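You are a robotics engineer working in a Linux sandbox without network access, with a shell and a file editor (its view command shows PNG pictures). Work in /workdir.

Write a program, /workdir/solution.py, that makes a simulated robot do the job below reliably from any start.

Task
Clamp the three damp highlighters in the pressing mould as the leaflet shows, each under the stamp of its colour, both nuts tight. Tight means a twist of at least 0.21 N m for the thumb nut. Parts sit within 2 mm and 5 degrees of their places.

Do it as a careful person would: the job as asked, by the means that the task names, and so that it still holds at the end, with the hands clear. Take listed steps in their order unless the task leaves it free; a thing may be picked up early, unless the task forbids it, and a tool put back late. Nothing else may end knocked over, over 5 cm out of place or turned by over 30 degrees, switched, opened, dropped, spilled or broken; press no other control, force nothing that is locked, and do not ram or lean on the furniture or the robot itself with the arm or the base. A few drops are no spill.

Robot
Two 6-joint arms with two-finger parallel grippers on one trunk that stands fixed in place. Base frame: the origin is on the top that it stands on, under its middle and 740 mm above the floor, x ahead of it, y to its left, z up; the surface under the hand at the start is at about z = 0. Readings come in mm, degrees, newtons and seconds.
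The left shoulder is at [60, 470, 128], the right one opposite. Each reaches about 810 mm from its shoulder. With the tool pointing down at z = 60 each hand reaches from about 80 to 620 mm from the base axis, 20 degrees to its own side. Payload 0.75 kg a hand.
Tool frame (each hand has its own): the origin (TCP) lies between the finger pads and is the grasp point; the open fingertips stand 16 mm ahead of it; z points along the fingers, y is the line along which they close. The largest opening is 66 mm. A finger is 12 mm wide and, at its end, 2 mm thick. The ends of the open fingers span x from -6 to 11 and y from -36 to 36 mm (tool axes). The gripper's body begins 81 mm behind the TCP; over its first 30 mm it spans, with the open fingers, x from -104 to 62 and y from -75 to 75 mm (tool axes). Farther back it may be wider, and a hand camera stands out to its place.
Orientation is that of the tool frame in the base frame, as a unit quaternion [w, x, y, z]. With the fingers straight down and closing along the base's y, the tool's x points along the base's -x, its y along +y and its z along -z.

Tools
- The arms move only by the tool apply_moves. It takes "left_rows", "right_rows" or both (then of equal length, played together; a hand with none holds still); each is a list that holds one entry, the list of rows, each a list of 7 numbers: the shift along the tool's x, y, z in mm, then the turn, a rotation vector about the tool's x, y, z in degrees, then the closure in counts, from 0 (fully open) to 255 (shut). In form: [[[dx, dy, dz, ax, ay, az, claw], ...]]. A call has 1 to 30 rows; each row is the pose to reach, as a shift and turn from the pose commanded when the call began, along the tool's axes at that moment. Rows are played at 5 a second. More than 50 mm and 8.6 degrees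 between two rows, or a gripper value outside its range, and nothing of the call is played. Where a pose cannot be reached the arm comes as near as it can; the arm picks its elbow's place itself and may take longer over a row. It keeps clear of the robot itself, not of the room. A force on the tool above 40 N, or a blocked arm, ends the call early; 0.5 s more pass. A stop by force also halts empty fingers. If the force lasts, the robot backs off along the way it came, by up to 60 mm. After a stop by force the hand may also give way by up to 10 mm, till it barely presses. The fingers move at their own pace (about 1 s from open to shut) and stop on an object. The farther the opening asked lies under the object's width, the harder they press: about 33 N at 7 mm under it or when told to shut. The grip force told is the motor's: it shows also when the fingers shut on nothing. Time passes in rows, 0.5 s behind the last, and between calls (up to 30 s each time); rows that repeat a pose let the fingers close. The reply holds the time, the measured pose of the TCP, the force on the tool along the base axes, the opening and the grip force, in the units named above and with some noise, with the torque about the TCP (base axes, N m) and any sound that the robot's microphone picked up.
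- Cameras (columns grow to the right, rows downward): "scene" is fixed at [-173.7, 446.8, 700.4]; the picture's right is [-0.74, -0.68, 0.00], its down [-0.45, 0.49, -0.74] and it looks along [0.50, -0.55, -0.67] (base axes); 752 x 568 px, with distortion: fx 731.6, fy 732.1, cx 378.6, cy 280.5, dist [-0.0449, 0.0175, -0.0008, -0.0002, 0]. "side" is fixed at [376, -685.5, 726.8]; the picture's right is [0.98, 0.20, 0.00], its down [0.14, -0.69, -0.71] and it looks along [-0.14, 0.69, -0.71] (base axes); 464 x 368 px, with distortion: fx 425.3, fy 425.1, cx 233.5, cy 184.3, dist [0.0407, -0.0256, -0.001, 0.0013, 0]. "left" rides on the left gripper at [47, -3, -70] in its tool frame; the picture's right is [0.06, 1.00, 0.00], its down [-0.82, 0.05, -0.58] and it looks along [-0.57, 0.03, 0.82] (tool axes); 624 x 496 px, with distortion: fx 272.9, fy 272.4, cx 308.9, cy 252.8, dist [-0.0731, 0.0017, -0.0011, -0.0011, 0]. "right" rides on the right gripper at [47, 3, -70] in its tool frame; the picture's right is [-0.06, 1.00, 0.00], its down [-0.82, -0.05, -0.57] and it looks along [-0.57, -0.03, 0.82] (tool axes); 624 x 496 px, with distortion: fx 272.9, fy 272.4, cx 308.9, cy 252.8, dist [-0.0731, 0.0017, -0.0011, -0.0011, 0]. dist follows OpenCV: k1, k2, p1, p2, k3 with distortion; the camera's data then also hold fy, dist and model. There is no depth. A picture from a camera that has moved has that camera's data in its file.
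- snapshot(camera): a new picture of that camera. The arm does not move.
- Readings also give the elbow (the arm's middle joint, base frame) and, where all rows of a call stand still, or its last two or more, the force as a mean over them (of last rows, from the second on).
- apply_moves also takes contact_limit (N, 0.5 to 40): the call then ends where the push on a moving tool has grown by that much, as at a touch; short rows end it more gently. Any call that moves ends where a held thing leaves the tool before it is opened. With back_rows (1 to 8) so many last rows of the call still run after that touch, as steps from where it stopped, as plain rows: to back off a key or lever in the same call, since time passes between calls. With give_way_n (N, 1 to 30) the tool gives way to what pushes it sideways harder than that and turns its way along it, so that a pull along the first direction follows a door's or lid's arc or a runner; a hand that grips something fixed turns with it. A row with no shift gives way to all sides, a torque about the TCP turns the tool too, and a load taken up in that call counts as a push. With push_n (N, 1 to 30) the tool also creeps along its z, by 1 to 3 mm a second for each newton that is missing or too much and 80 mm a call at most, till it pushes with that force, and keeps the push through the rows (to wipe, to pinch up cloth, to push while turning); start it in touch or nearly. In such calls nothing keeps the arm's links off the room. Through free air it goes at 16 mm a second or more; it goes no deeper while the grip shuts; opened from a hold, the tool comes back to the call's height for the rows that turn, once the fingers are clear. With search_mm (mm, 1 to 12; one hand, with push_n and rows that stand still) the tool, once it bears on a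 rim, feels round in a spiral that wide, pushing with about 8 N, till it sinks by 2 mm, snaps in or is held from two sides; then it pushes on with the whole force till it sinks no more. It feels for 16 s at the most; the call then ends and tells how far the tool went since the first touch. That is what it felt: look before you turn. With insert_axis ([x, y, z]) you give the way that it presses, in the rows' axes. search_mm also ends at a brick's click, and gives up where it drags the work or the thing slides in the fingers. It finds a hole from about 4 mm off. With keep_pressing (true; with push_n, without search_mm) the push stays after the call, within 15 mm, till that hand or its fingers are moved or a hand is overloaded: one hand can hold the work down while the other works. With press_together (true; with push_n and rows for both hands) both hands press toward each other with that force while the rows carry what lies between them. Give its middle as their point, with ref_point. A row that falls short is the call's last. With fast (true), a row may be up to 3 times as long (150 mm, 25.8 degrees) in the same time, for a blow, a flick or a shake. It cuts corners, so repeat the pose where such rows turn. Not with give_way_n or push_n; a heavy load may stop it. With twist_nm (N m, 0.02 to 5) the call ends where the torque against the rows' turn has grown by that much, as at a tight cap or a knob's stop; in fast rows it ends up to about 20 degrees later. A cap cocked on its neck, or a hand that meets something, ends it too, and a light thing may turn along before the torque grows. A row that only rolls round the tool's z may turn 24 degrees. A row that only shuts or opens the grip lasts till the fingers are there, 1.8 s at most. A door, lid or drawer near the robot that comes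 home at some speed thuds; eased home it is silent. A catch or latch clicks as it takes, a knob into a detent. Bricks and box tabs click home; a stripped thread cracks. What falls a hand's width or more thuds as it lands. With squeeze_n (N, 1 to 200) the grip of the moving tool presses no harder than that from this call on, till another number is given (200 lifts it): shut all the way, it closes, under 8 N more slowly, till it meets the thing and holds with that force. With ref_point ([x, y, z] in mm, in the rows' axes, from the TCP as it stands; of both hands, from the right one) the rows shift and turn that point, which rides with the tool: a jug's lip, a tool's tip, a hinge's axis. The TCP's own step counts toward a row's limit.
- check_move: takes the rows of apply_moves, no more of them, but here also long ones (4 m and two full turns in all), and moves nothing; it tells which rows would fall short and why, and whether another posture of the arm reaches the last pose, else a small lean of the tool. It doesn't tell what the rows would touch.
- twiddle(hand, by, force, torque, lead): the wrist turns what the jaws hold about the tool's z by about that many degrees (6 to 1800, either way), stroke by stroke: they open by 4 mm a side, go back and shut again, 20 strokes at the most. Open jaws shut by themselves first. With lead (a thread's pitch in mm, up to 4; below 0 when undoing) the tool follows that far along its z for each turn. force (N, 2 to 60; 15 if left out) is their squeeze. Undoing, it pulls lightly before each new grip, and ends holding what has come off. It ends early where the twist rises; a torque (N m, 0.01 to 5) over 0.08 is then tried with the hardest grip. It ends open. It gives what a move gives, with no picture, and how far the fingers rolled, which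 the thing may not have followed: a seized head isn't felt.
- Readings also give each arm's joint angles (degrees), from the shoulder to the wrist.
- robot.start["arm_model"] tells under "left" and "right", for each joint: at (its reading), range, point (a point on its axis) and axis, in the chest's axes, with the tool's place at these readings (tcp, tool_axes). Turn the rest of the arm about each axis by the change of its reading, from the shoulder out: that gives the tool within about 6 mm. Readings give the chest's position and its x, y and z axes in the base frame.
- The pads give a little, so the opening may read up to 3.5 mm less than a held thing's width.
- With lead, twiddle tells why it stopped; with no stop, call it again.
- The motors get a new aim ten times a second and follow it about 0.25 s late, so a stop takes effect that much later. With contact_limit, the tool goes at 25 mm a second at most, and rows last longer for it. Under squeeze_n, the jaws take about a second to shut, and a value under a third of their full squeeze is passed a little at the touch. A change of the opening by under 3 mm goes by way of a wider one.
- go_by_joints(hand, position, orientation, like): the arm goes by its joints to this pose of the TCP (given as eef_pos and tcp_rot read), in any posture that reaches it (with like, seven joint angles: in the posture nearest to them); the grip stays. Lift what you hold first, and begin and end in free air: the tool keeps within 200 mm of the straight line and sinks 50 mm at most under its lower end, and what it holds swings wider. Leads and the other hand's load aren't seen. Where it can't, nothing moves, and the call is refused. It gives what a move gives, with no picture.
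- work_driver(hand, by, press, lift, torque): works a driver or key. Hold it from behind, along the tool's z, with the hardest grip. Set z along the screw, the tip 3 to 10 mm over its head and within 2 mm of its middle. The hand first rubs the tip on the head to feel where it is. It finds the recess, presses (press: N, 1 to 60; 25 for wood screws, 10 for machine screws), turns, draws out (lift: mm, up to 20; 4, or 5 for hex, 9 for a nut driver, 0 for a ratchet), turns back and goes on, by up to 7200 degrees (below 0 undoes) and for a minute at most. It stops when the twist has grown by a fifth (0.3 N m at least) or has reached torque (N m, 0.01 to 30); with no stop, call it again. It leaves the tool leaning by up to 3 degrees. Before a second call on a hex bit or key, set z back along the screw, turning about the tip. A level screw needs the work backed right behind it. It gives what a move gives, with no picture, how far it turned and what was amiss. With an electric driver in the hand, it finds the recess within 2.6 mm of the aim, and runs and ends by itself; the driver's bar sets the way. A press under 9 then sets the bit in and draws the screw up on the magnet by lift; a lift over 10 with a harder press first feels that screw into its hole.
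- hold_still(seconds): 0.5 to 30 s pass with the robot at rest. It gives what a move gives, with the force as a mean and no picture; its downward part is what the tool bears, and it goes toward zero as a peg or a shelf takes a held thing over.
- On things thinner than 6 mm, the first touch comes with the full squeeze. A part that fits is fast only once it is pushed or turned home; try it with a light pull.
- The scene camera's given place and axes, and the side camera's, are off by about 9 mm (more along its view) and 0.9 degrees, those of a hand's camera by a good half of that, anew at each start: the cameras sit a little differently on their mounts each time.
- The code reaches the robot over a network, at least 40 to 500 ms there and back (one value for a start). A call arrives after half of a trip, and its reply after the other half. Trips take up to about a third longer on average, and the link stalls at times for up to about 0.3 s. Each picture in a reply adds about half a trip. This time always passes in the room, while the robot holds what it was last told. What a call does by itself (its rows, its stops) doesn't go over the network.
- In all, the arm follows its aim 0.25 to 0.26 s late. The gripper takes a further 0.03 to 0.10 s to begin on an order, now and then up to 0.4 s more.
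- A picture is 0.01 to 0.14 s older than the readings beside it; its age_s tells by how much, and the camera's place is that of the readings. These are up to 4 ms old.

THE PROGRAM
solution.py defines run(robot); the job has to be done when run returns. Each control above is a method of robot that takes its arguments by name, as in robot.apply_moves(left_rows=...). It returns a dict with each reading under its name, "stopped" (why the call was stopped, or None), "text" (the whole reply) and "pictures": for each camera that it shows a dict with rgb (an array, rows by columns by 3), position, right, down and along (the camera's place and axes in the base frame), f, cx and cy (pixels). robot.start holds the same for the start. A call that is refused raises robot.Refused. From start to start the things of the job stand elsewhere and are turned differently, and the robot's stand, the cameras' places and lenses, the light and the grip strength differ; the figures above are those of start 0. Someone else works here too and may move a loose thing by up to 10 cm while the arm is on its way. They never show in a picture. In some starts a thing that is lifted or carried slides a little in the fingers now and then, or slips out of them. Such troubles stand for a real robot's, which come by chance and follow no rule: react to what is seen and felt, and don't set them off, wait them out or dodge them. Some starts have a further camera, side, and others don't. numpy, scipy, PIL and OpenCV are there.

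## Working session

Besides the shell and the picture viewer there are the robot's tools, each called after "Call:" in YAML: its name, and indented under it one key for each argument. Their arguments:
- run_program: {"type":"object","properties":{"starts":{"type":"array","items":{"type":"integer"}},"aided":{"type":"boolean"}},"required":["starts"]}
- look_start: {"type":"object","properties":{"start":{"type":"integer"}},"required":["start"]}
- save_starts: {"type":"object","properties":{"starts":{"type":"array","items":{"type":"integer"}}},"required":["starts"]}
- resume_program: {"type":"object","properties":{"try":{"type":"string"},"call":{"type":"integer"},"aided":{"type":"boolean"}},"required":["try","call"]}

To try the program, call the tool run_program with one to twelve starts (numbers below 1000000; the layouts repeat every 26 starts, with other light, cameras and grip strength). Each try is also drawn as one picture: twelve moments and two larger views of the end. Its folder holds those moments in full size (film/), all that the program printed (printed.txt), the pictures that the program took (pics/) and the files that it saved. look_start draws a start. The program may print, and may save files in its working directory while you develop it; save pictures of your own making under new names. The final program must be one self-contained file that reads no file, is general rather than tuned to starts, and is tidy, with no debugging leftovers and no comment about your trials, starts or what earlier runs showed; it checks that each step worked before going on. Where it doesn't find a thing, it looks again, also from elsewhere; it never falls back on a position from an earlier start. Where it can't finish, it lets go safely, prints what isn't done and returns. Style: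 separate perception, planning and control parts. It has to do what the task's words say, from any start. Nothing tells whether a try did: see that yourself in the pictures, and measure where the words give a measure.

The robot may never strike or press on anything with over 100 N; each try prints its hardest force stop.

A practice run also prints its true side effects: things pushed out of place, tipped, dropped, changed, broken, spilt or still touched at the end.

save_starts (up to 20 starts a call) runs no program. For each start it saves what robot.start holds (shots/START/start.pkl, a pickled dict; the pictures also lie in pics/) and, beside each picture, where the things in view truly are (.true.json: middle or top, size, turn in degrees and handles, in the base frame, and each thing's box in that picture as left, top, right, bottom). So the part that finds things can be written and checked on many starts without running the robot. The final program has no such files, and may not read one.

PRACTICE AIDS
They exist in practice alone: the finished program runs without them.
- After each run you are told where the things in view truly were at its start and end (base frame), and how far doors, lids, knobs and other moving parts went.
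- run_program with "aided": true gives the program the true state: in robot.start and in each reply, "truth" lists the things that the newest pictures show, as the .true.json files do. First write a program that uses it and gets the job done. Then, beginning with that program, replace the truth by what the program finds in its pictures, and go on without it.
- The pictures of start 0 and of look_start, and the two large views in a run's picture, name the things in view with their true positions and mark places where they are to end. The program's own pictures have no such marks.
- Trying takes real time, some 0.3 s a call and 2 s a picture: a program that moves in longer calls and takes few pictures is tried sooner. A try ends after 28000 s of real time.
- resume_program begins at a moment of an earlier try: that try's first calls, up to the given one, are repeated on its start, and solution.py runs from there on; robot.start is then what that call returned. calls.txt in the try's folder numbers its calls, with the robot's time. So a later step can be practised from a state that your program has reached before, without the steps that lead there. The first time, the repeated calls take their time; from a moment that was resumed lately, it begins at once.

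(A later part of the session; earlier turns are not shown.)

Call:
run_program:
  starts: [200,201,204,213,221,205,206,207,208,210,211,212]
  aided: true

```text
start 200: the program ran to its end; ended at 675 s after 432 calls; force stops 0; side effects: none; picture: runs/032_start200/film.png
truly, at the start (base frame, mm): damp gold pan middle [380.0, 168.0, 19.0], turned 90.0 degrees; gold stamp middle [402.0, -284.0, 24.0], turned -70.0 degrees; damp rose pan middle [220.0, 168.0, 19.0], turned 90.0 degrees; rose stamp middle [242.0, -326.0, 16.0], turned -116.0 degrees; damp bronze pan middle [300.0, 168.0, 19.0], turned 90.0 degrees; bronze stamp middle [120.0, -79.0, 16.0], turned 16.0 degrees; guide plate middle [400.0, -10.0, 14.0], turned -90.0 degrees; clamp bar middle [101.0, 74.0, 5.0], turned 80.0 degrees; thumb nut middle [82.0, -198.0, 9.0], turned 171.0 degrees; thumb nut middle [346.0, -149.0, 17.0], turned -165.0 degrees; mould base middle [295.0, -10.0, 46.0], turned -90.0 degrees; grey work board middle [300.0, -10.0, 8.0], turned -90.0 degrees; mould leaflet middle [553.0, 37.0, 133.0], turned -90.0 degrees
truly, at the end (base frame, mm): damp gold pan middle [362.0, 52.0, 12.0], turned 118.0 degrees; gold stamp middle [402.0, -284.0, 24.0], turned -70.0 degrees; damp rose pan middle [295.0, -10.0, 26.0], turned -165.0 degrees; rose stamp middle [242.0, -326.0, 16.0], turned -116.0 degrees; damp bronze pan middle [295.0, -62.0, 26.0], turned 132.0 degrees; bronze stamp middle [120.0, -79.0, 16.0], turned 16.0 degrees; guide plate middle [295.0, -10.0, 30.0], turned -90.0 degrees; clamp bar middle [101.0, 74.0, 5.0], turned 80.0 degrees; thumb nut middle [82.0, -198.0, 9.0], turned 171.0 degrees; thumb nut middle [346.0, -149.0, 17.0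], turned -165.0 degrees; white wash cloth middle [255.0, -442.0, 19.0]; mould base middle [295.0, -10.0, 46.0], turned -90.0 degrees; grey work board middle [300.0, -10.0, 8.0], turned -90.0 degrees; white tray middle [75.0, -662.0, 18.0], turned -90.0 degrees
DEV DROP
landed gold pan 50 [([380.0, 49.0, 24.0], 0)]
DEV DROP
landed gold pan 68 [([377.0, 43.0, 24.0], 0)]
DEV DROP
landed gold pan 89 [([345.0, 44.0, 23.0], 34)]
the gold pan is not where it was
the gold pan is not where it was
the gold pan is not where it was
the gold pan is not where it was
the gold pan is not where it was
the gold pan is not where it was
the gold pan is not where it was
FAILED the gold pan could not be seated
DEV DROP
landed rose pan 178 [([220.0, 145.0, 17.0], 14)]
DEV DROP
landed rose pan 194 [([223.0, -10.0, 12.0], 0)]
DEV DROP
landed rose pan 211 [([242.0, -10.0, 22.0], 30)]
DEV DROP
landed bronze pan 249 [([205.0, 163.0, 19.0], 19)]
DEV DROP
landed bronze pan 265 [([205.0, 71.0, 12.0], 0)]
DEV DROP
landed bronze pan 282 [([223.0, 45.0, 12.0], 0)]
DEV DROP
landed guide plate 330 [([366.0, -8.0, 24.0], 23)]
the guide plate has moved
DEV DROP
landed guide plate 358 [([390.0, -14.0, 14.0], 0)]
DEV DROP
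landed guide plate 374 [([358.0, -12.0, 26.0], 28)]
DEV DROP
landed guide plate 395 [([346.0, -20.0, 29.0], 14)]
Not done: the gold pan is not in its place; the gold stamp is not in its place; the rose stamp is not in its place; the bronze stamp is not in its place; the clamp bar is not in its place; the first nut is not in its place; the second nut is not in its place; the nuts are not tight

start 201: the program ran to its end; ended at 796 s after 499 calls; force stops 0; side effects: none; picture: runs/032_start201/film.png
truly, at the start (base frame, mm): damp gold pan middle [430.0, 118.0, 19.0], turned 90.0 degrees; gold stamp middle [147.0, 14.0, 16.0], turned 36.0 degrees; damp rose pan middle [270.0, 118.0, 19.0], turned 90.0 degrees; rose stamp middle [125.0, -62.0, 16.0], turned -20.0 degrees; damp bronze pan middle [350.0, 118.0, 19.0], turned 90.0 degrees; bronze stamp middle [115.0, -182.0, 16.0], turned 64.0 degrees; guide plate middle [450.0, -60.0, 14.0], turned -90.0 degrees; clamp bar middle [256.0, -80.0, 13.0], turned 82.0 degrees; thumb nut middle [287.0, -358.0, 9.0], turned 16.0 degrees; thumb nut middle [441.0, -193.0, 17.0], turned -82.0 degrees; mould base middle [345.0, -60.0, 46.0], turned -90.0 degrees; grey work board middle [350.0, -60.0, 8.0], turned -90.0 degrees; mould leaflet middle [608.0, -68.0, 133.0], turned -90.0 degrees; white wash cloth middle [305.0, -492.0, 19.0]
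truly, at the end (base frame, mm): damp gold pan middle [342.0, -2.0, 28.0], turned -19.0 degrees; gold stamp middle [147.0, 14.0, 16.0], turned 36.0 degrees; damp rose pan middle [346.0, -58.0, 26.0], turned -101.0 degrees; rose stamp middle [125.0, -62.0, 16.0], turned -20.0 degrees; damp bronze pan middle [346.0, -111.0, 26.0], turned 160.0 degrees; bronze stamp middle [115.0, -182.0, 16.0], turned 64.0 degrees; guide plate middle [420.0, -62.0, 14.0], turned -91.0 degrees; clamp bar middle [257.0, -79.0, 13.0], turned 82.0 degrees; thumb nut middle [287.0, -358.0, 9.0], turned 16.0 degrees; thumb nut middle [442.0, -192.0, 17.0], turned -82.0 degrees; white wash cloth middle [305.0, -492.0, 19.0]; mould base middle [346.0, -59.0, 46.0], turned -90.0 degrees; grey work board middle [351.0, -59.0, 8.0], turned -90.0 degrees; white tray middle [125.0, -712.0, 18.0], turned -90.0 degrees
DEV DROP
landed gold pan 30 [([339.0, -8.0, 28.0], 174)]
FAILED the gold pan was not found
DEV DROP
landed rose pan 81 [([262.0, 18.0, 22.0], 0)]
DEV DROP
landed rose pan 98 [([334.0, -53.0, 28.0], 0)]
DEV DROP
landed rose pan 115 [([342.0, -57.0, 27.0], 5)]
the rose pan was missed
DEV DROP
landed bronze pan 195 [([259.0, 30.0, 19.0], 19)]
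the bronze pan has moved
DEV DROP
landed bronze pan 246 [([296.0, -55.0, 24.0], 37)]
DEV DROP
landed bronze pan 266 [([293.0, -66.0, 23.0], 32)]
stopped in row 10 (right hand): the held thing left the tool; the commanded pose is now the measured one
DEV DROP
landed guide plate 322 [([456.0, -63.0, 14.0], 180)]
DEV DROP
landed guide plate 339 [([436.0, -59.0, 14.0], 180)]
DEV DROP
landed guide plate 355 [([438.0, -60.0, 14.0], 180)]
the guide plate has slipped out
DEV DROP
landed guide plate 393 [([420.0, -63.0, 14.0], 180)]
the guide plate was missed
the guide plate was missed
the guide plate was missed
the guide plate was missed
the guide plate was missed
FAILED the guide plate could not be seated
Not done: the gold pan is not in its place; the guide plate is not in its place; the gold stamp is not in its place; the rose stamp is not in its place; the bronze stamp is not in its place; the clamp bar is not in its place; the first nut is not in its place; the second nut is not in its place; the nuts are not tight

start 204: the program ran to its end; ended at 558 s after 361 calls; force stops 0; side effects: none; picture: runs/032_start204/film.png
truly, at the start (base frame, mm): damp gold pan middle [380.0, 168.0, 19.0], turned 90.0 degrees; gold stamp middle [313.0, -288.0, 24.0], turned 2.0 degrees; damp rose pan middle [220.0, 168.0, 19.0], turned 90.0 degrees; rose stamp middle [424.0, -309.0, 20.0], turned -64.0 degrees; damp bronze pan middle [300.0, 168.0, 19.0], turned 90.0 degrees; bronze stamp middle [189.0, -156.0, 24.0], turned -57.0 degrees; guide plate middle [400.0, -10.0, 14.0], turned -90.0 degrees; clamp bar middle [195.0, -10.0, 13.0], turned -90.0 degrees; thumb nut middle [370.0, -194.0, 17.0], turned 10.0 degrees; thumb nut middle [249.0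, -238.0, 17.0], turned 169.0 degrees; mould base middle [295.0, -10.0, 46.0], turned -90.0 degrees; grey work board middle [300.0, -10.0, 8.0], turned -90.0 degrees; mould leaflet middle [562.0, 12.0, 133.0], turned -91.0 degrees; white wash cloth middle [255.0, -442.0, 19.0]
truly, at the end (base frame, mm): damp gold pan middle [295.0, 42.0, 26.0], turned 68.0 degrees; gold stamp middle [313.0, -288.0, 24.0], turned 2.0 degrees; damp rose pan middle [295.0, -10.0, 26.0], turned -52.0 degrees; rose stamp middle [424.0, -309.0, 20.0], turned -64.0 degrees; damp bronze pan middle [295.0, -62.0, 26.0], turned -129.0 degrees; bronze stamp middle [189.0, -156.0, 24.0], turned -57.0 degrees; guide plate middle [295.0, -10.0, 30.0], turned -90.0 degrees; clamp bar middle [195.0, -10.0, 13.0], turned -90.0 degrees; thumb nut middle [370.0, -194.0, 17.0], turned 10.0 degrees; thumb nut middle [249.0, -238.0, 17.0], turned 169.0 degrees; white wash cloth middle [255.0, -442.0, 19.0]; mould base middle [295.0, -10.0, 46.0], turned -90.0 degrees; grey work board middle [300.0, -10.0, 8.0], turned -90.0 degrees; white tray middle [75.0, -662.0, 18.0], turned -90.0 degrees
DEV DROP
landed gold pan 33 [([381.0, 112.0, 12.0], 0)]
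DEV DROP
landed gold pan 49 [([381.0, 71.0, 24.0], 0)]
DEV DROP
landed gold pan 67 [([378.0, 55.0, 24.0], 0)]
DEV DROP
landed rose pan 103 [([220.0, 78.0, 18.0], 18)]
DEV DROP
landed rose pan 119 [([216.0, 21.0, 19.0], 20)]
DEV DROP
landed rose pan 145 [([241.0, 11.0, 22.0], 29)]
DEV DROP
landed bronze pan 183 [([216.0, -56.0, 19.0], 21)]
stopped in row 2 (right hand): the held thing left the tool; the commanded pose is now the measured one
landed bronze pan 203 [([217.0, -55.0, 19.0], 19)]
DEV DROP
landed bronze pan 220 [([216.0, -60.0, 19.0], 20)]
DEV DROP
landed guide plate 259 [([347.0, -14.0, 26.0], 26)]
the guide plate lies out of this hand's reach
DEV DROP
landed guide plate 280 [([355.0, -15.0, 24.0], 159)]
DEV DROP
landed guide plate 299 [([323.0, -19.0, 33.0], 169)]
the guide plate is not where it was
DEV DROP
landed guide plate 322 [([324.0, -22.0, 33.0], 169)]
the guide plate is not where it was
Not done: the gold stamp is not in its place; the rose stamp is not in its place; the bronze stamp is not in its place; the clamp bar is not in its place; the first nut is not in its place; the second nut is not in its place; the nuts are not tight

start 213: the program ran to its end; ended at 713 s after 434 calls; force stops 0; side effects: none; picture: runs/032_start213/film.png
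truly, at the start (base frame, mm): damp gold pan middle [380.0, 168.0, 19.0], turned 90.0 degrees; gold stamp middle [488.0, -312.0, 16.0], turned 120.0 degrees; damp rose pan middle [220.0, 168.0, 19.0], turned 90.0 degrees; rose stamp middle [376.0, -158.0, 24.0], turned 10.0 degrees; damp bronze pan middle [300.0, 168.0, 19.0], turned 90.0 degrees; bronze stamp middle [176.0, -261.0, 24.0], turned 164.0 degrees; guide plate middle [400.0, -10.0, 14.0], turned -90.0 degrees; clamp bar middle [195.0, -10.0, 13.0], turned -90.0 degrees; thumb nut middle [374.0, -275.0, 17.0], turned 84.0 degrees; thumb nut middle [118.0, -34.0, 9.0], turned -127.0 degrees; mould base middle [295.0, -10.0, 46.0], turned -90.0 degrees; grey work board middle [300.0, -10.0, 8.0], turned -90.0 degrees; mould leaflet middle [561.0, -36.0, 133.0], turned -89.0 degrees
truly, at the end (base frame, mm): damp gold pan middle [295.0, 42.0, 26.0], turned 131.0 degrees; gold stamp middle [488.0, -312.0, 16.0], turned 120.0 degrees; damp rose pan middle [295.0, -10.0, 26.0], turned 28.0 degrees; rose stamp middle [376.0, -158.0, 24.0], turned 10.0 degrees; damp bronze pan middle [295.0, -62.0, 26.0], turned 90.0 degrees; bronze stamp middle [176.0, -261.0, 24.0], turned 164.0 degrees; guide plate middle [295.0, -10.0, 30.0], turned -90.0 degrees; clamp bar middle [195.0, -10.0, 13.0], turned -90.0 degrees; thumb nut middle [374.0, -275.0, 17.0], turned 84.0 degrees; thumb nut middle [118.0, -34.0, 9.0], turned -127.0 degrees; white wash cloth middle [255.0, -442.0, 19.0]; mould base middle [295.0, -10.0, 46.0], turned -90.0 degrees; grey work board middle [300.0, -10.0, 8.0], turned -90.0 degrees; white tray middle [75.0, -662.0, 18.0], turned -90.0 degrees
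DEV DROP
landed gold pan 30 [([379.0, 123.0, 12.0], 0)]
DEV DROP
landed gold pan 47 [([382.0, 105.0, 19.0], 19)]
DEV DROP
landed gold pan 64 [([381.0, 140.0, 16.0], 169)]
stopped in row 23 (right hand): the held thing left the tool; the commanded pose is now the measured one
DEV DROP
landed rose pan 179 [([213.0, -11.0, 20.0], 24)]
DEV DROP
landed rose pan 195 [([247.0, -11.0, 24.0], 38)]
DEV DROP
landed rose pan 214 [([283.0, -13.0, 28.0], 0)]
DEV DROP
landed bronze pan 255 [([209.0, 136.0, 16.0], 10)]
DEV DROP
landed bronze pan 272 [([214.0, 90.0, 20.0], 23)]
DEV DROP
landed bronze pan 289 [([249.0, 8.0, 26.0], 44)]
DEV DROP
landed guide plate 332 [([387.0, -11.0, 14.0], 0)]
DEV DROP
landed guide plate 353 [([385.0, -15.0, 14.0], 0)]
DEV DROP
landed guide plate 369 [([382.0, -18.0, 14.0], 0)]
DEV DROP
landed guide plate 394 [([379.0, -26.0, 14.0], 0)]
Not done: the gold stamp is not in its place; the rose stamp is not in its place; the bronze stamp is not in its place; the clamp bar is not in its place; the first nut is not in its place; the second nut is not in its place; the nuts are not tight

start 221: the program ran to its end; ended at 613 s after 393 calls; force stops 0; side effects: none; picture: runs/032_start221/film.png
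truly, at the start (base frame, mm): damp gold pan middle [380.0, 168.0, 19.0], turned 90.0 degrees; gold stamp middle [339.0, -224.0, 24.0], turned -32.0 degrees; damp rose pan middle [220.0, 168.0, 19.0], turned 90.0 degrees; rose stamp middle [140.0, -163.0, 20.0], turned -43.0 degrees; damp bronze pan middle [300.0, 168.0, 19.0], turned 90.0 degrees; bronze stamp middle [151.0, -243.0, 22.0], turned 166.0 degrees; guide plate middle [412.0, 12.0, 14.0], turned 82.0 degrees; clamp bar middle [153.0, 109.0, 10.0], turned -89.0 degrees; thumb nut middle [350.0, -352.0, 9.0], turned -15.0 degrees; thumb nut middle [431.0, -247.0, 17.0], turned -176.0 degrees; mould base middle [295.0, -10.0, 46.0], turned -90.0 degrees; grey work board middle [300.0, -10.0, 8.0], turned -90.0 degrees; mould leaflet middle [565.0, -10.0, 133.0], turned -90.0 degrees; white wash cloth middle [255.0, -442.0, 19.0]
truly, at the end (base frame, mm): damp gold pan middle [295.0, 42.0, 26.0], turned -108.0 degrees; gold stamp middle [339.0, -224.0, 24.0], turned -32.0 degrees; damp rose pan middle [295.0, -10.0, 26.0], turned 105.0 degrees; rose stamp middle [140.0, -163.0, 20.0], turned -43.0 degrees; damp bronze pan middle [295.0, -62.0, 26.0], turned 158.0 degrees; bronze stamp middle [151.0, -243.0, 22.0], turned 166.0 degrees; guide plate middle [357.0, -14.0, 36.0], turned 90.0 degrees; clamp bar middle [153.0, 109.0, 10.0], turned -89.0 degrees; thumb nut middle [350.0, -352.0, 9.0], turned -15.0 degrees; thumb nut middle [431.0, -247.0, 17.0], turned -176.0 degrees; white wash cloth middle [255.0, -442.0, 19.0]; mould base middle [295.0, -10.0, 46.0], turned -90.0 degrees; grey work board middle [300.0, -10.0, 8.0], turned -90.0 degrees; white tray middle [75.0, -662.0, 18.0], turned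 -90.0 degrees
DEV DROP
landed gold pan 35 [([378.0, 91.0, 19.0], 19)]
DEV DROP
landed gold pan 52 [([378.0, 71.0, 19.0], 20)]
DEV DROP
landed gold pan 79 [([379.0, 45.0, 20.0], 24)]
DEV DROP
landed rose pan 118 [([213.0, 85.0, 12.0], 0)]
DEV DROP
landed rose pan 135 [([211.0, -8.0, 12.0], 0)]
DEV DROP
landed rose pan 154 [([254.0, -8.0, 28.0], 0)]
DEV DROP
landed bronze pan 194 [([208.0, 83.0, 12.0], 0)]
DEV DROP
landed bronze pan 211 [([244.0, -17.0, 23.0], 32)]
DEV DROP
landed bronze pan 232 [([288.0, -53.0, 28.0], 0)]
DEV DROP
landed guide plate 273 [([381.0, -8.0, 14.0], 0)]
DEV DROP
landed guide plate 291 [([379.0, -10.0, 14.0], 0)]
DEV DROP
landed guide plate 313 [([390.0, -32.0, 14.0], 180)]
DEV DROP
landed guide plate 333 [([350.0, -13.0, 25.0], 156)]
the guide plate lies out of this hand's reach
the guide plate was missed
the guide plate has moved
the guide plate has moved
the guide plate is not where it was
the guide plate has moved
FAILED the guide plate could not be seated
Not done: the guide plate is not in its place; the gold stamp is not in its place; the rose stamp is not in its place; the bronze stamp is not in its place; the clamp bar is not in its place; the first nut is not in its place; the second nut is not in its place; the nuts are not tight

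start 205: the program ran to its end; ended at 1063 s after 655 calls; force stops 0; side effects: none; picture: runs/032_start205/film.png
truly, at the start (base frame, mm): damp gold pan middle [430.0, 168.0, 19.0], turned 90.0 degrees; gold stamp middle [265.0, -18.0, 24.0], turned 104.0 degrees; damp rose pan middle [270.0, 168.0, 19.0], turned 90.0 degrees; rose stamp middle [499.0, -259.0, 21.0], turned -85.0 degrees; damp bronze pan middle [350.0, 168.0, 19.0], turned 90.0 degrees; bronze stamp middle [202.0, 108.0, 22.0], turned 17.0 degrees; guide plate middle [450.0, -10.0, 14.0], turned -90.0 degrees; clamp bar middle [259.0, -315.0, 5.0], turned 179.0 degrees; thumb nut middle [413.0, -346.0, 9.0], turned 72.0 degrees; thumb nut middle [223.0, -83.0, 17.0], turned 50.0 degrees; mould base middle [345.0, -10.0, 46.0], turned -90.0 degrees; grey work board middle [350.0, -10.0, 8.0], turned -90.0 degrees; mould leaflet middle [609.0, 8.0, 133.0], turned -90.0 degrees; white wash cloth middle [305.0, -442.0, 19.0]
truly, at the end (base frame, mm): damp gold pan middle [346.0, 44.0, 26.0], turned 76.0 degrees; gold stamp middle [347.0, 43.0, 45.0], turned 73.0 degrees; damp rose pan middle [346.0, -7.0, 26.0], turned 91.0 degrees; rose stamp middle [347.0, -8.0, 45.0], turned -115.0 degrees; damp bronze pan middle [346.0, -59.0, 26.0], turned 30.0 degrees; bronze stamp middle [347.0, -59.0, 45.0], turned 20.0 degrees; guide plate middle [347.0, -8.0, 30.0], turned -90.0 degrees; clamp bar middle [406.0, -28.0, 13.0], turned -90.0 degrees; thumb nut middle [233.0, 56.0, 17.0], turned 90.0 degrees; thumb nut middle [346.0, 79.0, 87.0], turned 148.0 degrees; white wash cloth middle [305.0, -441.0, 19.0]; white tray middle [125.0, -662.0, 18.0], turned -90.0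 degrees; mould base middle [346.0, -8.0, 46.0], turned -90.0 degrees; grey work board middle [351.0, -8.0, 8.0], turned -90.0 degrees
DEV DROP
landed guide plate 113 [([435.0, -11.0, 14.0], 0)]
the bronze stamp is not where it was
DEV DROP
landed clamp bar 276 [([409.0, -317.0, 12.0], 2)]
DEV DROP
landed clamp bar 296 [([415.0, -227.0, 13.0], 0)]
DEV DROP
landed clamp bar 312 [([405.0, -30.0, 13.0], 0)]
the clamp bar was missed
the clamp bar was missed
the clamp bar was missed
the clamp bar was missed
the clamp bar was missed
the clamp bar was missed
the clamp bar was missed
FAILED the clamp bar could not be seated
DEV DROP
landed first nut 492 [([233.0, 56.0, 17.0], 180), ([224.0, -81.0, 17.0], 0)]
the first nut is not where it was
the first nut is not where it was
DEV DROP
landed first nut 520 [([233.0, 56.0, 17.0], 180), ([292.0, 78.0, 20.0], 36)]
the first nut is not where it was
DEV DROP
landed first nut 542 [([233.0, 56.0, 17.0], 180), ([250.0, 98.0, 17.0], 0)]
the second nut is not where it was
the second nut has moved
the second nut has moved
the second nut has moved
the second nut has moved
the second nut has moved
the second nut has moved
the second nut has moved
the second nut has moved
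the second nut has moved
FAILED the second nut could not be seated
Not done: the clamp bar is not in its place; the second nut is not in its place; the nuts are not tight

start 206: the program ran to its end; ended at 1101 s after 649 calls; force stops 0; side effects: mould board is still touched; mould guide is still touched; mould nut1 is still touched; picture: runs/032_start206/film.png
truly, at the start (base frame, mm): damp gold pan middle [380.0, 168.0, 19.0], turned 90.0 degrees; gold stamp middle [201.0, -165.0, 24.0], turned -109.0 degrees; damp rose pan middle [220.0, 168.0, 19.0], turned 90.0 degrees; rose stamp middle [248.0, -313.0, 16.0], turned 111.0 degrees; damp bronze pan middle [300.0, 168.0, 19.0], turned 90.0 degrees; bronze stamp middle [411.0, -168.0, 24.0], turned 164.0 degrees; guide plate middle [400.0, -10.0, 14.0], turned -90.0 degrees; clamp bar middle [387.0, 255.0, 13.0], turned -5.0 degrees; thumb nut middle [313.0, -210.0, 17.0], turned -6.0 degrees; thumb nut middle [371.0, -344.0, 9.0], turned -160.0 degrees; mould base middle [295.0, -10.0, 46.0], turned -90.0 degrees; grey work board middle [300.0, -10.0, 8.0], turned -90.0 degrees; mould leaflet middle [565.0, -10.0, 133.0], turned -90.0 degrees; white wash cloth middle [255.0, -442.0, 19.0]
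truly, at the end (base frame, mm): damp gold pan middle [297.0, 47.0, 26.0], turned 60.0 degrees; gold stamp middle [297.0, 47.0, 45.0], turned -94.0 degrees; damp rose pan middle [298.0, -4.0, 26.0], turned 141.0 degrees; rose stamp middle [298.0, -4.0, 45.0], turned 168.0 degrees; damp bronze pan middle [297.0, -57.0, 26.0], turned 91.0 degrees; bronze stamp middle [298.0, -56.0, 45.0], turned 171.0 degrees; guide plate middle [359.0, 12.0, 23.0], turned -90.0 degrees; clamp bar middle [392.0, -2.0, 21.0], turned -91.0 degrees; thumb nut middle [298.0, 82.0, 87.0], turned -156.0 degrees; thumb nut middle [364.0, -109.0, 23.0], turned 13.0 degrees; mould base middle [298.0, -5.0, 46.0], turned -90.0 degrees; grey work board middle [302.0, -6.0, 8.0], turned -90.0 degrees; mould leaflet middle [565.0, -10.0, 133.0], turned -90.0 degrees; white wash cloth middle [255.0, -442.0, 19.0]
DEV DROP
landed guide plate 109 [([344.0, -14.0, 27.0], 29)]
the guide plate was missed
the guide plate was missed
the guide plate was missed
the guide plate was missed
the guide plate was missed
the guide plate was missed
the guide plate was missed
the guide plate was missed
the guide plate was missed
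FAILED the guide plate could not be seated
the bronze stamp has moved
DEV DROP
landed clamp bar 400 [([368.0, 142.0, 17.0], 21)]
the left hand fell short
DEV DROP
landed clamp bar 424 [([406.0, -4.0, 13.0], 180)]
DEV DROP
landed clamp bar 441 [([386.0, -6.0, 20.0], 145)]
the clamp bar was missed
the clamp bar is not where it was
the clamp bar is not where it was
the clamp bar is not where it was
the clamp bar is not where it was
the clamp bar is not where it was
FAILED the clamp bar could not be seated
DEV DROP
landed first nut 529 [([222.0, 81.0, 17.0], 0), ([371.0, -344.0, 9.0], 0)]
DEV DROP
landed first nut 548 [([239.0, 82.0, 17.0], 0), ([371.0, -344.0, 9.0], 0)]
DEV DROP
landed first nut 566 [([268.0, 81.0, 33.0], 0), ([371.0, -344.0, 9.0], 0)]
DEV DROP
landed second nut 615 [([298.0, 82.0, 87.0], 0), ([363.0, -101.0, 19.0], 33)]
the second nut is not where it was
the second nut has moved
the second nut was missed
Stopped: DEV GUARD
~~^^^^^^^^^^^^^^^^^^^
  File "solution.py", line 1411, in request
    return getattr(self.robot, name)(**arguments)
           ~~~~~~~~~~~~~~~~~~~~~~~~~^^^^^^^^^^^^^
  File "solution.py", line 2224, in f
    if now-t0>_D.get('tmax',1800) or len(s.log)>1600: raise RuntimeError('DEV GUARD')
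                                                      ^^^^^^^^^^^^^^^^^^^^^^^^^^^^^^^
RuntimeError: DEV GUARD

start 207: the program ran to its end; ended at 1101 s after 600 calls; force stops 0; side effects: none; picture: runs/032_start207/film.png
truly, at the start (base frame, mm): damp gold pan middle [430.0, 118.0, 19.0], turned 90.0 degrees; gold stamp middle [473.0, -248.0, 24.0], turned -152.0 degrees; damp rose pan middle [270.0, 118.0, 19.0], turned 90.0 degrees; rose stamp middle [196.0, -240.0, 21.0], turned 148.0 degrees; damp bronze pan middle [350.0, 118.0, 19.0], turned 90.0 degrees; bronze stamp middle [105.0, -20.0, 16.0], turned 45.0 degrees; guide plate middle [450.0, -60.0, 14.0], turned -90.0 degrees; clamp bar middle [245.0, -60.0, 13.0], turned -90.0 degrees; thumb nut middle [270.0, -327.0, 17.0], turned -17.0 degrees; thumb nut middle [294.0, -245.0, 17.0], turned -46.0 degrees; mould base middle [345.0, -60.0, 46.0], turned -90.0 degrees; grey work board middle [350.0, -60.0, 8.0], turned -90.0 degrees; mould leaflet middle [617.0, -47.0, 133.0], turned -90.0 degrees; white wash cloth middle [305.0, -492.0, 19.0]
truly, at the end (base frame, mm): damp gold pan middle [345.0, -8.0, 25.0], turned 16.0 degrees; gold stamp middle [345.0, -7.0, 45.0], turned -106.0 degrees; damp rose pan middle [345.0, -60.0, 25.0], turned 92.0 degrees; rose stamp middle [345.0, -59.0, 45.0], turned 150.0 degrees; damp bronze pan middle [345.0, -112.0, 25.0], turned 91.0 degrees; bronze stamp middle [345.0, -112.0, 45.0], turned -14.0 degrees; guide plate middle [346.0, -59.0, 30.0], turned -90.0 degrees; clamp bar middle [346.0, -60.0, 66.0], turned -90.0 degrees; thumb nut middle [345.0, 27.0, 87.0], turned 169.0 degrees; thumb nut middle [287.0, -145.0, 23.0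], turned 90.0 degrees; white wash cloth middle [305.0, -492.0, 19.0]; mould base middle [345.0, -60.0, 46.0], turned -90.0 degrees; grey work board middle [350.0, -60.0, 8.0], turned -90.0 degrees; white tray middle [125.0, -712.0, 18.0], turned -90.0 degrees
the guide plate has moved
DEV DROP
landed guide plate 133 [([427.0, -1.0, 23.0], 19)]
the right hand fell short
stopped in row 10 (right hand): the held thing left the tool; the commanded pose is now the measured one
DEV DROP
landed clamp bar 375 [([268.0, -62.0, 13.0], 0)]
DEV DROP
landed clamp bar 394 [([268.0, -63.0, 13.0], 0)]
DEV DROP
landed clamp bar 411 [([269.0, -65.0, 13.0], 0)]
DEV DROP
landed first nut 481 [([266.0, 29.0, 17.0], 0), ([294.0, -245.0, 17.0], 0)]
DEV DROP
landed first nut 499 [([267.0, 30.0, 17.0], 0), ([294.0, -245.0, 17.0], 0)]
DEV DROP
landed first nut 516 [([277.0, 29.0, 17.0], 0), ([294.0, -245.0, 17.0], 0)]
DEV DROP
landed second nut 564 [([345.0, 27.0, 87.0], 0), ([267.0, -145.0, 17.0], 0)]
DEV DROP
landed second nut 581 [([345.0, 27.0, 87.0], 0), ([287.0, -145.0, 23.0], 90)]
Stopped: DEV GUARD
Not done: the second nut is not in its place; the nuts are not tight

start 208: the program ran to its end; ended at 995 s after 625 calls; force stops 0; side effects: none; picture: runs/032_start208/film.png
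truly, at the start (base frame, mm): damp gold pan middle [380.0, 168.0, 19.0], turned 90.0 degrees; gold stamp middle [409.0, -196.0, 24.0], turned -56.0 degrees; damp rose pan middle [220.0, 168.0, 19.0], turned 90.0 degrees; rose stamp middle [433.0, -296.0, 22.0], turned 137.0 degrees; damp bronze pan middle [300.0, 168.0, 19.0], turned 90.0 degrees; bronze stamp middle [117.0, -206.0, 16.0], turned 38.0 degrees; guide plate middle [400.0, -10.0, 14.0], turned -90.0 degrees; clamp bar middle [195.0, -10.0, 13.0], turned -90.0 degrees; thumb nut middle [103.0, -329.0, 9.0], turned -165.0 degrees; thumb nut middle [308.0, -274.0, 17.0], turned 81.0 degrees; mould base middle [295.0, -10.0, 46.0], turned -90.0 degrees; grey work board middle [300.0, -10.0, 8.0], turned -90.0 degrees; mould leaflet middle [559.0, 52.0, 133.0], turned -89.0 degrees; white wash cloth middle [255.0, -442.0, 19.0]
truly, at the end (base frame, mm): damp gold pan middle [297.0, 46.0, 26.0], turned 60.0 degrees; gold stamp middle [297.0, 45.0, 45.0], turned 49.0 degrees; damp rose pan middle [297.0, -6.0, 26.0], turned 92.0 degrees; rose stamp middle [297.0, -5.0, 45.0], turned -176.0 degrees; damp bronze pan middle [297.0, -58.0, 26.0], turned 60.0 degrees; bronze stamp middle [297.0, -58.0, 45.0], turned 38.0 degrees; guide plate middle [297.0, -6.0, 30.0], turned -90.0 degrees; clamp bar middle [232.0, -8.0, 13.0], turned -90.0 degrees; thumb nut middle [210.0, -96.0, 21.0], turned -125.0 degrees; thumb nut middle [210.0, 64.0, 21.0], turned 83.0 degrees; white wash cloth middle [255.0, -442.0, 19.0]; mould base middle [297.0, -6.0, 46.0], turned -90.0 degrees; grey work board middle [301.0, -7.0, 8.0], turned -90.0 degrees; white tray middle [75.0, -662.0, 18.0], turned -90.0 degrees
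the guide plate has moved
DEV DROP
landed guide plate 112 [([382.0, -16.0, 14.0], 0)]
DEV DROP
landed clamp bar 275 [([217.0, -10.0, 13.0], 0)]
DEV DROP
landed clamp bar 292 [([223.0, -9.0, 13.0], 0)]
DEV DROP
landed clamp bar 311 [([231.0, -11.0, 13.0], 0)]
the clamp bar was missed
the clamp bar was missed
the clamp bar was missed
the clamp bar was missed
the clamp bar was missed
the clamp bar was missed
the clamp bar was missed
FAILED the clamp bar could not be seated
the first nut does not lie where it was put
the first nut is not where it was
the first nut has moved
the first nut is not where it was
the first nut is not where it was
the first nut is not where it was
the first nut is not where it was
DEV DROP
landed first nut 546 [([103.0, -329.0, 9.0], 0), ([210.0, 64.0, 21.0], 44)]
the first nut is not where it was
the first nut is not where it was
FAILED the first nut could not be seated
DEV DROP
landed second nut 578 [([135.0, -263.0, 9.0], 0), ([210.0, 64.0, 21.0], 44)]
DEV DROP
landed second nut 595 [([210.0, -96.0, 21.0], 47), ([210.0, 64.0, 21.0], 44)]
the second nut is not where it was
the second nut is not where it was
there is no clear way for the right hand
there is no clear way for the right hand
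there is no clear way for the right hand
there is no clear way for the right hand
there is no clear way for the right hand
there is no clear way for the right hand
FAILED the second nut could not be seated
Not done: the clamp bar is not in its place; the first nut is not in its place; the second nut is not in its place; the nuts are not tight

start 210: the program ran to its end; ended at 875 s after 551 calls; force stops 0; side effects: none; picture: runs/032_start210/film.png
truly, at the start (base frame, mm): damp gold pan middle [430.0, 118.0, 19.0], turned 90.0 degrees; gold stamp middle [166.0, -29.0, 16.0], turned 177.0 degrees; damp rose pan middle [270.0, 118.0, 19.0], turned 90.0 degrees; rose stamp middle [359.0, -356.0, 20.0], turned 135.0 degrees; damp bronze pan middle [350.0, 118.0, 19.0], turned 90.0 degrees; bronze stamp middle [325.0, -250.0, 24.0], turned -48.0 degrees; guide plate middle [450.0, -60.0, 14.0], turned -90.0 degrees; clamp bar middle [245.0, -60.0, 13.0], turned -90.0 degrees; thumb nut middle [156.0, -107.0, 9.0], turned 9.0 degrees; thumb nut middle [148.0, -287.0, 9.0], turned -85.0 degrees; mould base middle [345.0, -60.0, 46.0], turned -90.0 degrees; grey work board middle [350.0, -60.0, 8.0], turned -90.0 degrees; mould leaflet middle [605.0, -47.0, 133.0], turned -89.0 degrees; white wash cloth middle [305.0, -492.0, 19.0]
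truly, at the end (base frame, mm): damp gold pan middle [347.0, -5.0, 26.0], turned -98.0 degrees; gold stamp middle [166.0, -29.0, 16.0], turned 177.0 degrees; damp rose pan middle [348.0, -56.0, 26.0], turned 172.0 degrees; rose stamp middle [360.0, -356.0, 20.0], turned 133.0 degrees; damp bronze pan middle [348.0, -109.0, 26.0], turned 43.0 degrees; bronze stamp middle [327.0, -247.0, 24.0], turned -48.0 degrees; guide plate middle [396.0, -60.0, 27.0], turned -90.0 degrees; clamp bar middle [247.0, -57.0, 13.0], turned -90.0 degrees; thumb nut middle [156.0, -107.0, 9.0], turned 9.0 degrees; thumb nut middle [148.0, -287.0, 9.0], turned -85.0 degrees; white wash cloth middle [305.0, -492.0, 19.0]; mould base middle [348.0, -56.0, 46.0], turned -90.0 degrees; grey work board middle [352.0, -57.0, 8.0], turned -90.0 degrees; white tray middle [125.0, -712.0, 18.0], turned -90.0 degrees
DEV DROP
landed gold pan 30 [([413.0, 91.0, 16.0], 11)]
DEV DROP
landed gold pan 50 [([402.0, 94.0, 16.0], 171)]
DEV DROP
landed gold pan 138 [([246.0, -204.0, 12.0], 0)]
DEV DROP
landed rose pan 178 [([284.0, -60.0, 20.0], 23)]
DEV DROP
landed rose pan 197 [([318.0, -58.0, 28.0], 0)]
DEV DROP
landed rose pan 216 [([334.0, -60.0, 28.0], 0)]
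DEV DROP
landed bronze pan 275 [([264.0, 40.0, 20.0], 23)]
DEV DROP
landed bronze pan 300 [([281.0, 9.0, 12.0], 0)]
DEV DROP
landed bronze pan 317 [([320.0, -77.0, 32.0], 11)]
DEV DROP
landed guide plate 366 [([411.0, -61.0, 22.0], 18)]
DEV DROP
landed guide plate 384 [([393.0, -63.0, 27.0], 31)]
the guide plate was missed
the guide plate was missed
the guide plate was missed
the guide plate was missed
the guide plate was missed
the guide plate was missed
the guide plate was missed
the guide plate was missed
FAILED the guide plate could not be seated
Not done: the guide plate is not in its place; the gold stamp is not in its place; the rose stamp is not in its place; the bronze stamp is not in its place; the clamp bar is not in its place; the first nut is not in its place; the second nut is not in its place; the nuts are not tight

start 211: the program ran to its end; ended at 682 s after 507 calls; force stops 0; side effects: none; picture: runs/032_start211/film.png
truly, at the start (base frame, mm): damp gold pan middle [380.0, 168.0, 19.0], turned 90.0 degrees; gold stamp middle [212.0, 16.0, 24.0], turned 154.0 degrees; damp rose pan middle [220.0, 168.0, 19.0], turned 90.0 degrees; rose stamp middle [310.0, -194.0, 24.0], turned 64.0 degrees; damp bronze pan middle [300.0, 168.0, 19.0], turned 90.0 degrees; bronze stamp middle [116.0, 57.0, 16.0], turned 53.0 degrees; guide plate middle [400.0, -10.0, 14.0], turned -90.0 degrees; clamp bar middle [138.0, -140.0, 12.0], turned -179.0 degrees; thumb nut middle [202.0, -231.0, 17.0], turned 91.0 degrees; thumb nut middle [273.0, -278.0, 17.0], turned 107.0 degrees; mould base middle [295.0, -10.0, 46.0], turned -90.0 degrees; grey work board middle [300.0, -10.0, 8.0], turned -90.0 degrees; mould leaflet middle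 [565.0, -10.0, 133.0], turned -90.0 degrees; white wash cloth middle [255.0, -442.0, 19.0]
truly, at the end (base frame, mm): damp gold pan middle [295.0, 42.0, 25.0], turned 15.0 degrees; gold stamp middle [295.0, 41.0, 45.0], turned 155.0 degrees; damp rose pan middle [295.0, -10.0, 25.0], turned 91.0 degrees; rose stamp middle [295.0, -9.0, 45.0], turned 115.0 degrees; damp bronze pan middle [295.0, -62.0, 25.0], turned 75.0 degrees; bronze stamp middle [296.0, -62.0, 45.0], turned 38.0 degrees; guide plate middle [295.0, -10.0, 30.0], turned -90.0 degrees; clamp bar middle [295.0, -11.0, 66.0], turned -90.0 degrees; thumb nut middle [295.0, -97.0, 86.0], turned 110.0 degrees; thumb nut middle [209.0, 76.0, 17.0], turned 91.0 degrees; white wash cloth middle [255.0, -442.0, 19.0]; mould base middle [295.0, -10.0, 46.0], turned -90.0 degrees; grey work board middle [300.0, -10.0, 8.0], turned -90.0 degrees; white tray middle [75.0, -662.0, 18.0], turned -90.0 degrees
DEV DROP
landed guide plate 107 [([381.0, -19.0, 14.0], 0)]
the rose stamp has moved
DEV DROP
landed clamp bar 246 [([201.0, -37.0, 13.0], 0)]
DEV DROP
landed clamp bar 261 [([221.0, -9.0, 13.0], 180)]
DEV DROP
landed clamp bar 277 [([221.0, -9.0, 13.0], 180)]
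DEV DROP
landed first nut 340 [([202.0, -231.0, 17.0], 0), ([216.0, 68.0, 17.0], 0)]
DEV DROP
landed first nut 359 [([202.0, -231.0, 17.0], 0), ([231.0, 72.0, 17.0], 0)]
DEV DROP
landed first nut 374 [([202.0, -231.0, 17.0], 0), ([209.0, 76.0, 17.0], 180)]
the first nut has moved
the first nut has moved
the first nut has moved
the first nut has moved
the first nut has moved
the first nut has moved
FAILED the first nut could not be seated
DEV DROP
landed second nut 443 [([216.0, -98.0, 17.0], 0), ([209.0, 76.0, 17.0], 180)]
DEV DROP
landed second nut 460 [([235.0, -95.0, 17.0], 0), ([209.0, 76.0, 17.0], 180)]
DEV DROP
landed second nut 477 [([195.0, -104.0, 17.0], 0), ([209.0, 76.0, 17.0], 180)]
Not done: the first nut is not in its place; the nuts are not tight

start 212: the program ran to its end; ended at 945 s after 675 calls; force stops 0; side effects: none; picture: runs/032_start212/film.png
truly, at the start (base frame, mm): damp gold pan middle [380.0, 168.0, 19.0], turned 90.0 degrees; gold stamp middle [424.0, -155.0, 24.0], turned 62.0 degrees; damp rose pan middle [220.0, 168.0, 19.0], turned 90.0 degrees; rose stamp middle [281.0, -331.0, 16.0], turned 6.0 degrees; damp bronze pan middle [300.0, 168.0, 19.0], turned 90.0 degrees; bronze stamp middle [140.0, -155.0, 20.0], turned -120.0 degrees; guide plate middle [413.0, 6.0, 14.0], turned 92.0 degrees; clamp bar middle [117.0, -4.0, 5.0], turned -89.0 degrees; thumb nut middle [367.0, -386.0, 9.0], turned 5.0 degrees; thumb nut middle [210.0, -281.0, 17.0], turned 156.0 degrees; mould base middle [295.0, -10.0, 46.0], turned -90.0 degrees; grey work board middle [300.0, -10.0, 8.0], turned -90.0 degrees; mould leaflet middle [565.0, -10.0, 133.0], turned -90.0 degrees; white wash cloth middle [255.0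, -442.0, 19.0]
truly, at the end (base frame, mm): damp gold pan middle [298.0, 40.0, 25.0], turned 75.0 degrees; gold stamp middle [298.0, 41.0, 45.0], turned 135.0 degrees; damp rose pan middle [296.0, -12.0, 25.0], turned 86.0 degrees; rose stamp middle [304.0, -12.0, 45.0], turned 60.0 degrees; damp bronze pan middle [297.0, -64.0, 25.0], turned 75.0 degrees; bronze stamp middle [297.0, -64.0, 45.0], turned -119.0 degrees; guide plate middle [371.0, 9.0, 14.0], turned 91.0 degrees; clamp bar middle [297.0, -12.0, 66.0], turned -90.0 degrees; thumb nut middle [324.0, -159.0, 17.0], turned -136.0 degrees; thumb nut middle [297.0, 75.0, 87.0], turned -82.0 degrees; white wash cloth middle [255.0, -442.0, 19.0]; mould base middle [297.0, -12.0, 46.0], turned -90.0 degrees; grey work board middle [301.0, -12.0, 8.0], turned -90.0 degrees; white tray middle [75.0, -662.0, 18.0], turned -90.0 degrees
the guide plate has moved
DEV DROP
landed guide plate 109 [([370.0, 11.0, 14.0], 0)]
the guide plate was missed
the guide plate was missed
the guide plate was missed
the guide plate was missed
the guide plate was missed
the guide plate was missed
the guide plate was missed
the guide plate was missed
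FAILED the guide plate could not be seated
DEV DROP
landed clamp bar 379 [([217.0, -15.0, 13.0], 0)]
DEV DROP
landed clamp bar 396 [([260.0, -15.0, 29.0], 0)]
the clamp bar was missed
DEV DROP
landed clamp bar 436 [([256.0, -16.0, 29.0], 0)]
DEV DROP
landed first nut 511 [([367.0, -386.0, 9.0], 0), ([216.0, 72.0, 17.0], 0)]
DEV DROP
landed first nut 527 [([367.0, -386.0, 9.0], 0), ([217.0, 76.0, 17.0], 0)]
DEV DROP
landed first nut 546 [([367.0, -386.0, 9.0], 0), ([219.0, 74.0, 17.0], 0)]
DEV DROP
landed second nut 590 [([376.0, -124.0, 17.0], 0), ([297.0, 75.0, 87.0], 0)]
DEV DROP
landed second nut 605 [([337.0, -111.0, 33.0], 0), ([297.0, 75.0, 87.0], 0)]
DEV DROP
landed second nut 623 [([324.0, -159.0, 17.0], 180), ([297.0, 75.0, 87.0], 0)]
the second nut is not where it was
the second nut is not where it was
the second nut is not where it was
the second nut has moved
the second nut has moved
the second nut has moved
the second nut has moved
FAILED the second nut could not be seated
Not done: the guide plate is not in its place; the second nut is not in its place; the nuts are not tight
```

```bash
cd /workdir && ls && wc -l src/*.py && cat build.sh && ls runs | tail -30
```

```text
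build.sh
dev
mont.py
pics
runs
shots
show.py
solution.py
src
start0
   144 src/a_geom.py
   312 src/b_shapes.py
   351 src/c_vision.py
   271 src/d_scene.py
   314 src/e_plan.py
   239 src/f_control.py
   335 src/g_skills.py
   241 src/h_job.py
  2207 total
#!/bin/bash
cd /workdir
if [ "$1" = final ]; then cat src/*.py > solution.py; else cat src/*.py dev/hooks.py $1 > solution.py; fi
python3 -c "import ast;ast.parse(open('/workdir/solution.py').read())" && wc -l solution.py
028_start203
029_start203
030_start200
030_start201
030_start202
030_start203
031_start118
031_start124
031_start128
031_start129
031_start200
031_start201
031_start202
031_start204
031_start213
031_start221
031_start222
031_start224
032_start200
032_start201
032_start204
032_start205
032_start206
032_start207
032_start208
032_start210
032_start211
032_start212
032_start213
032_start221
```

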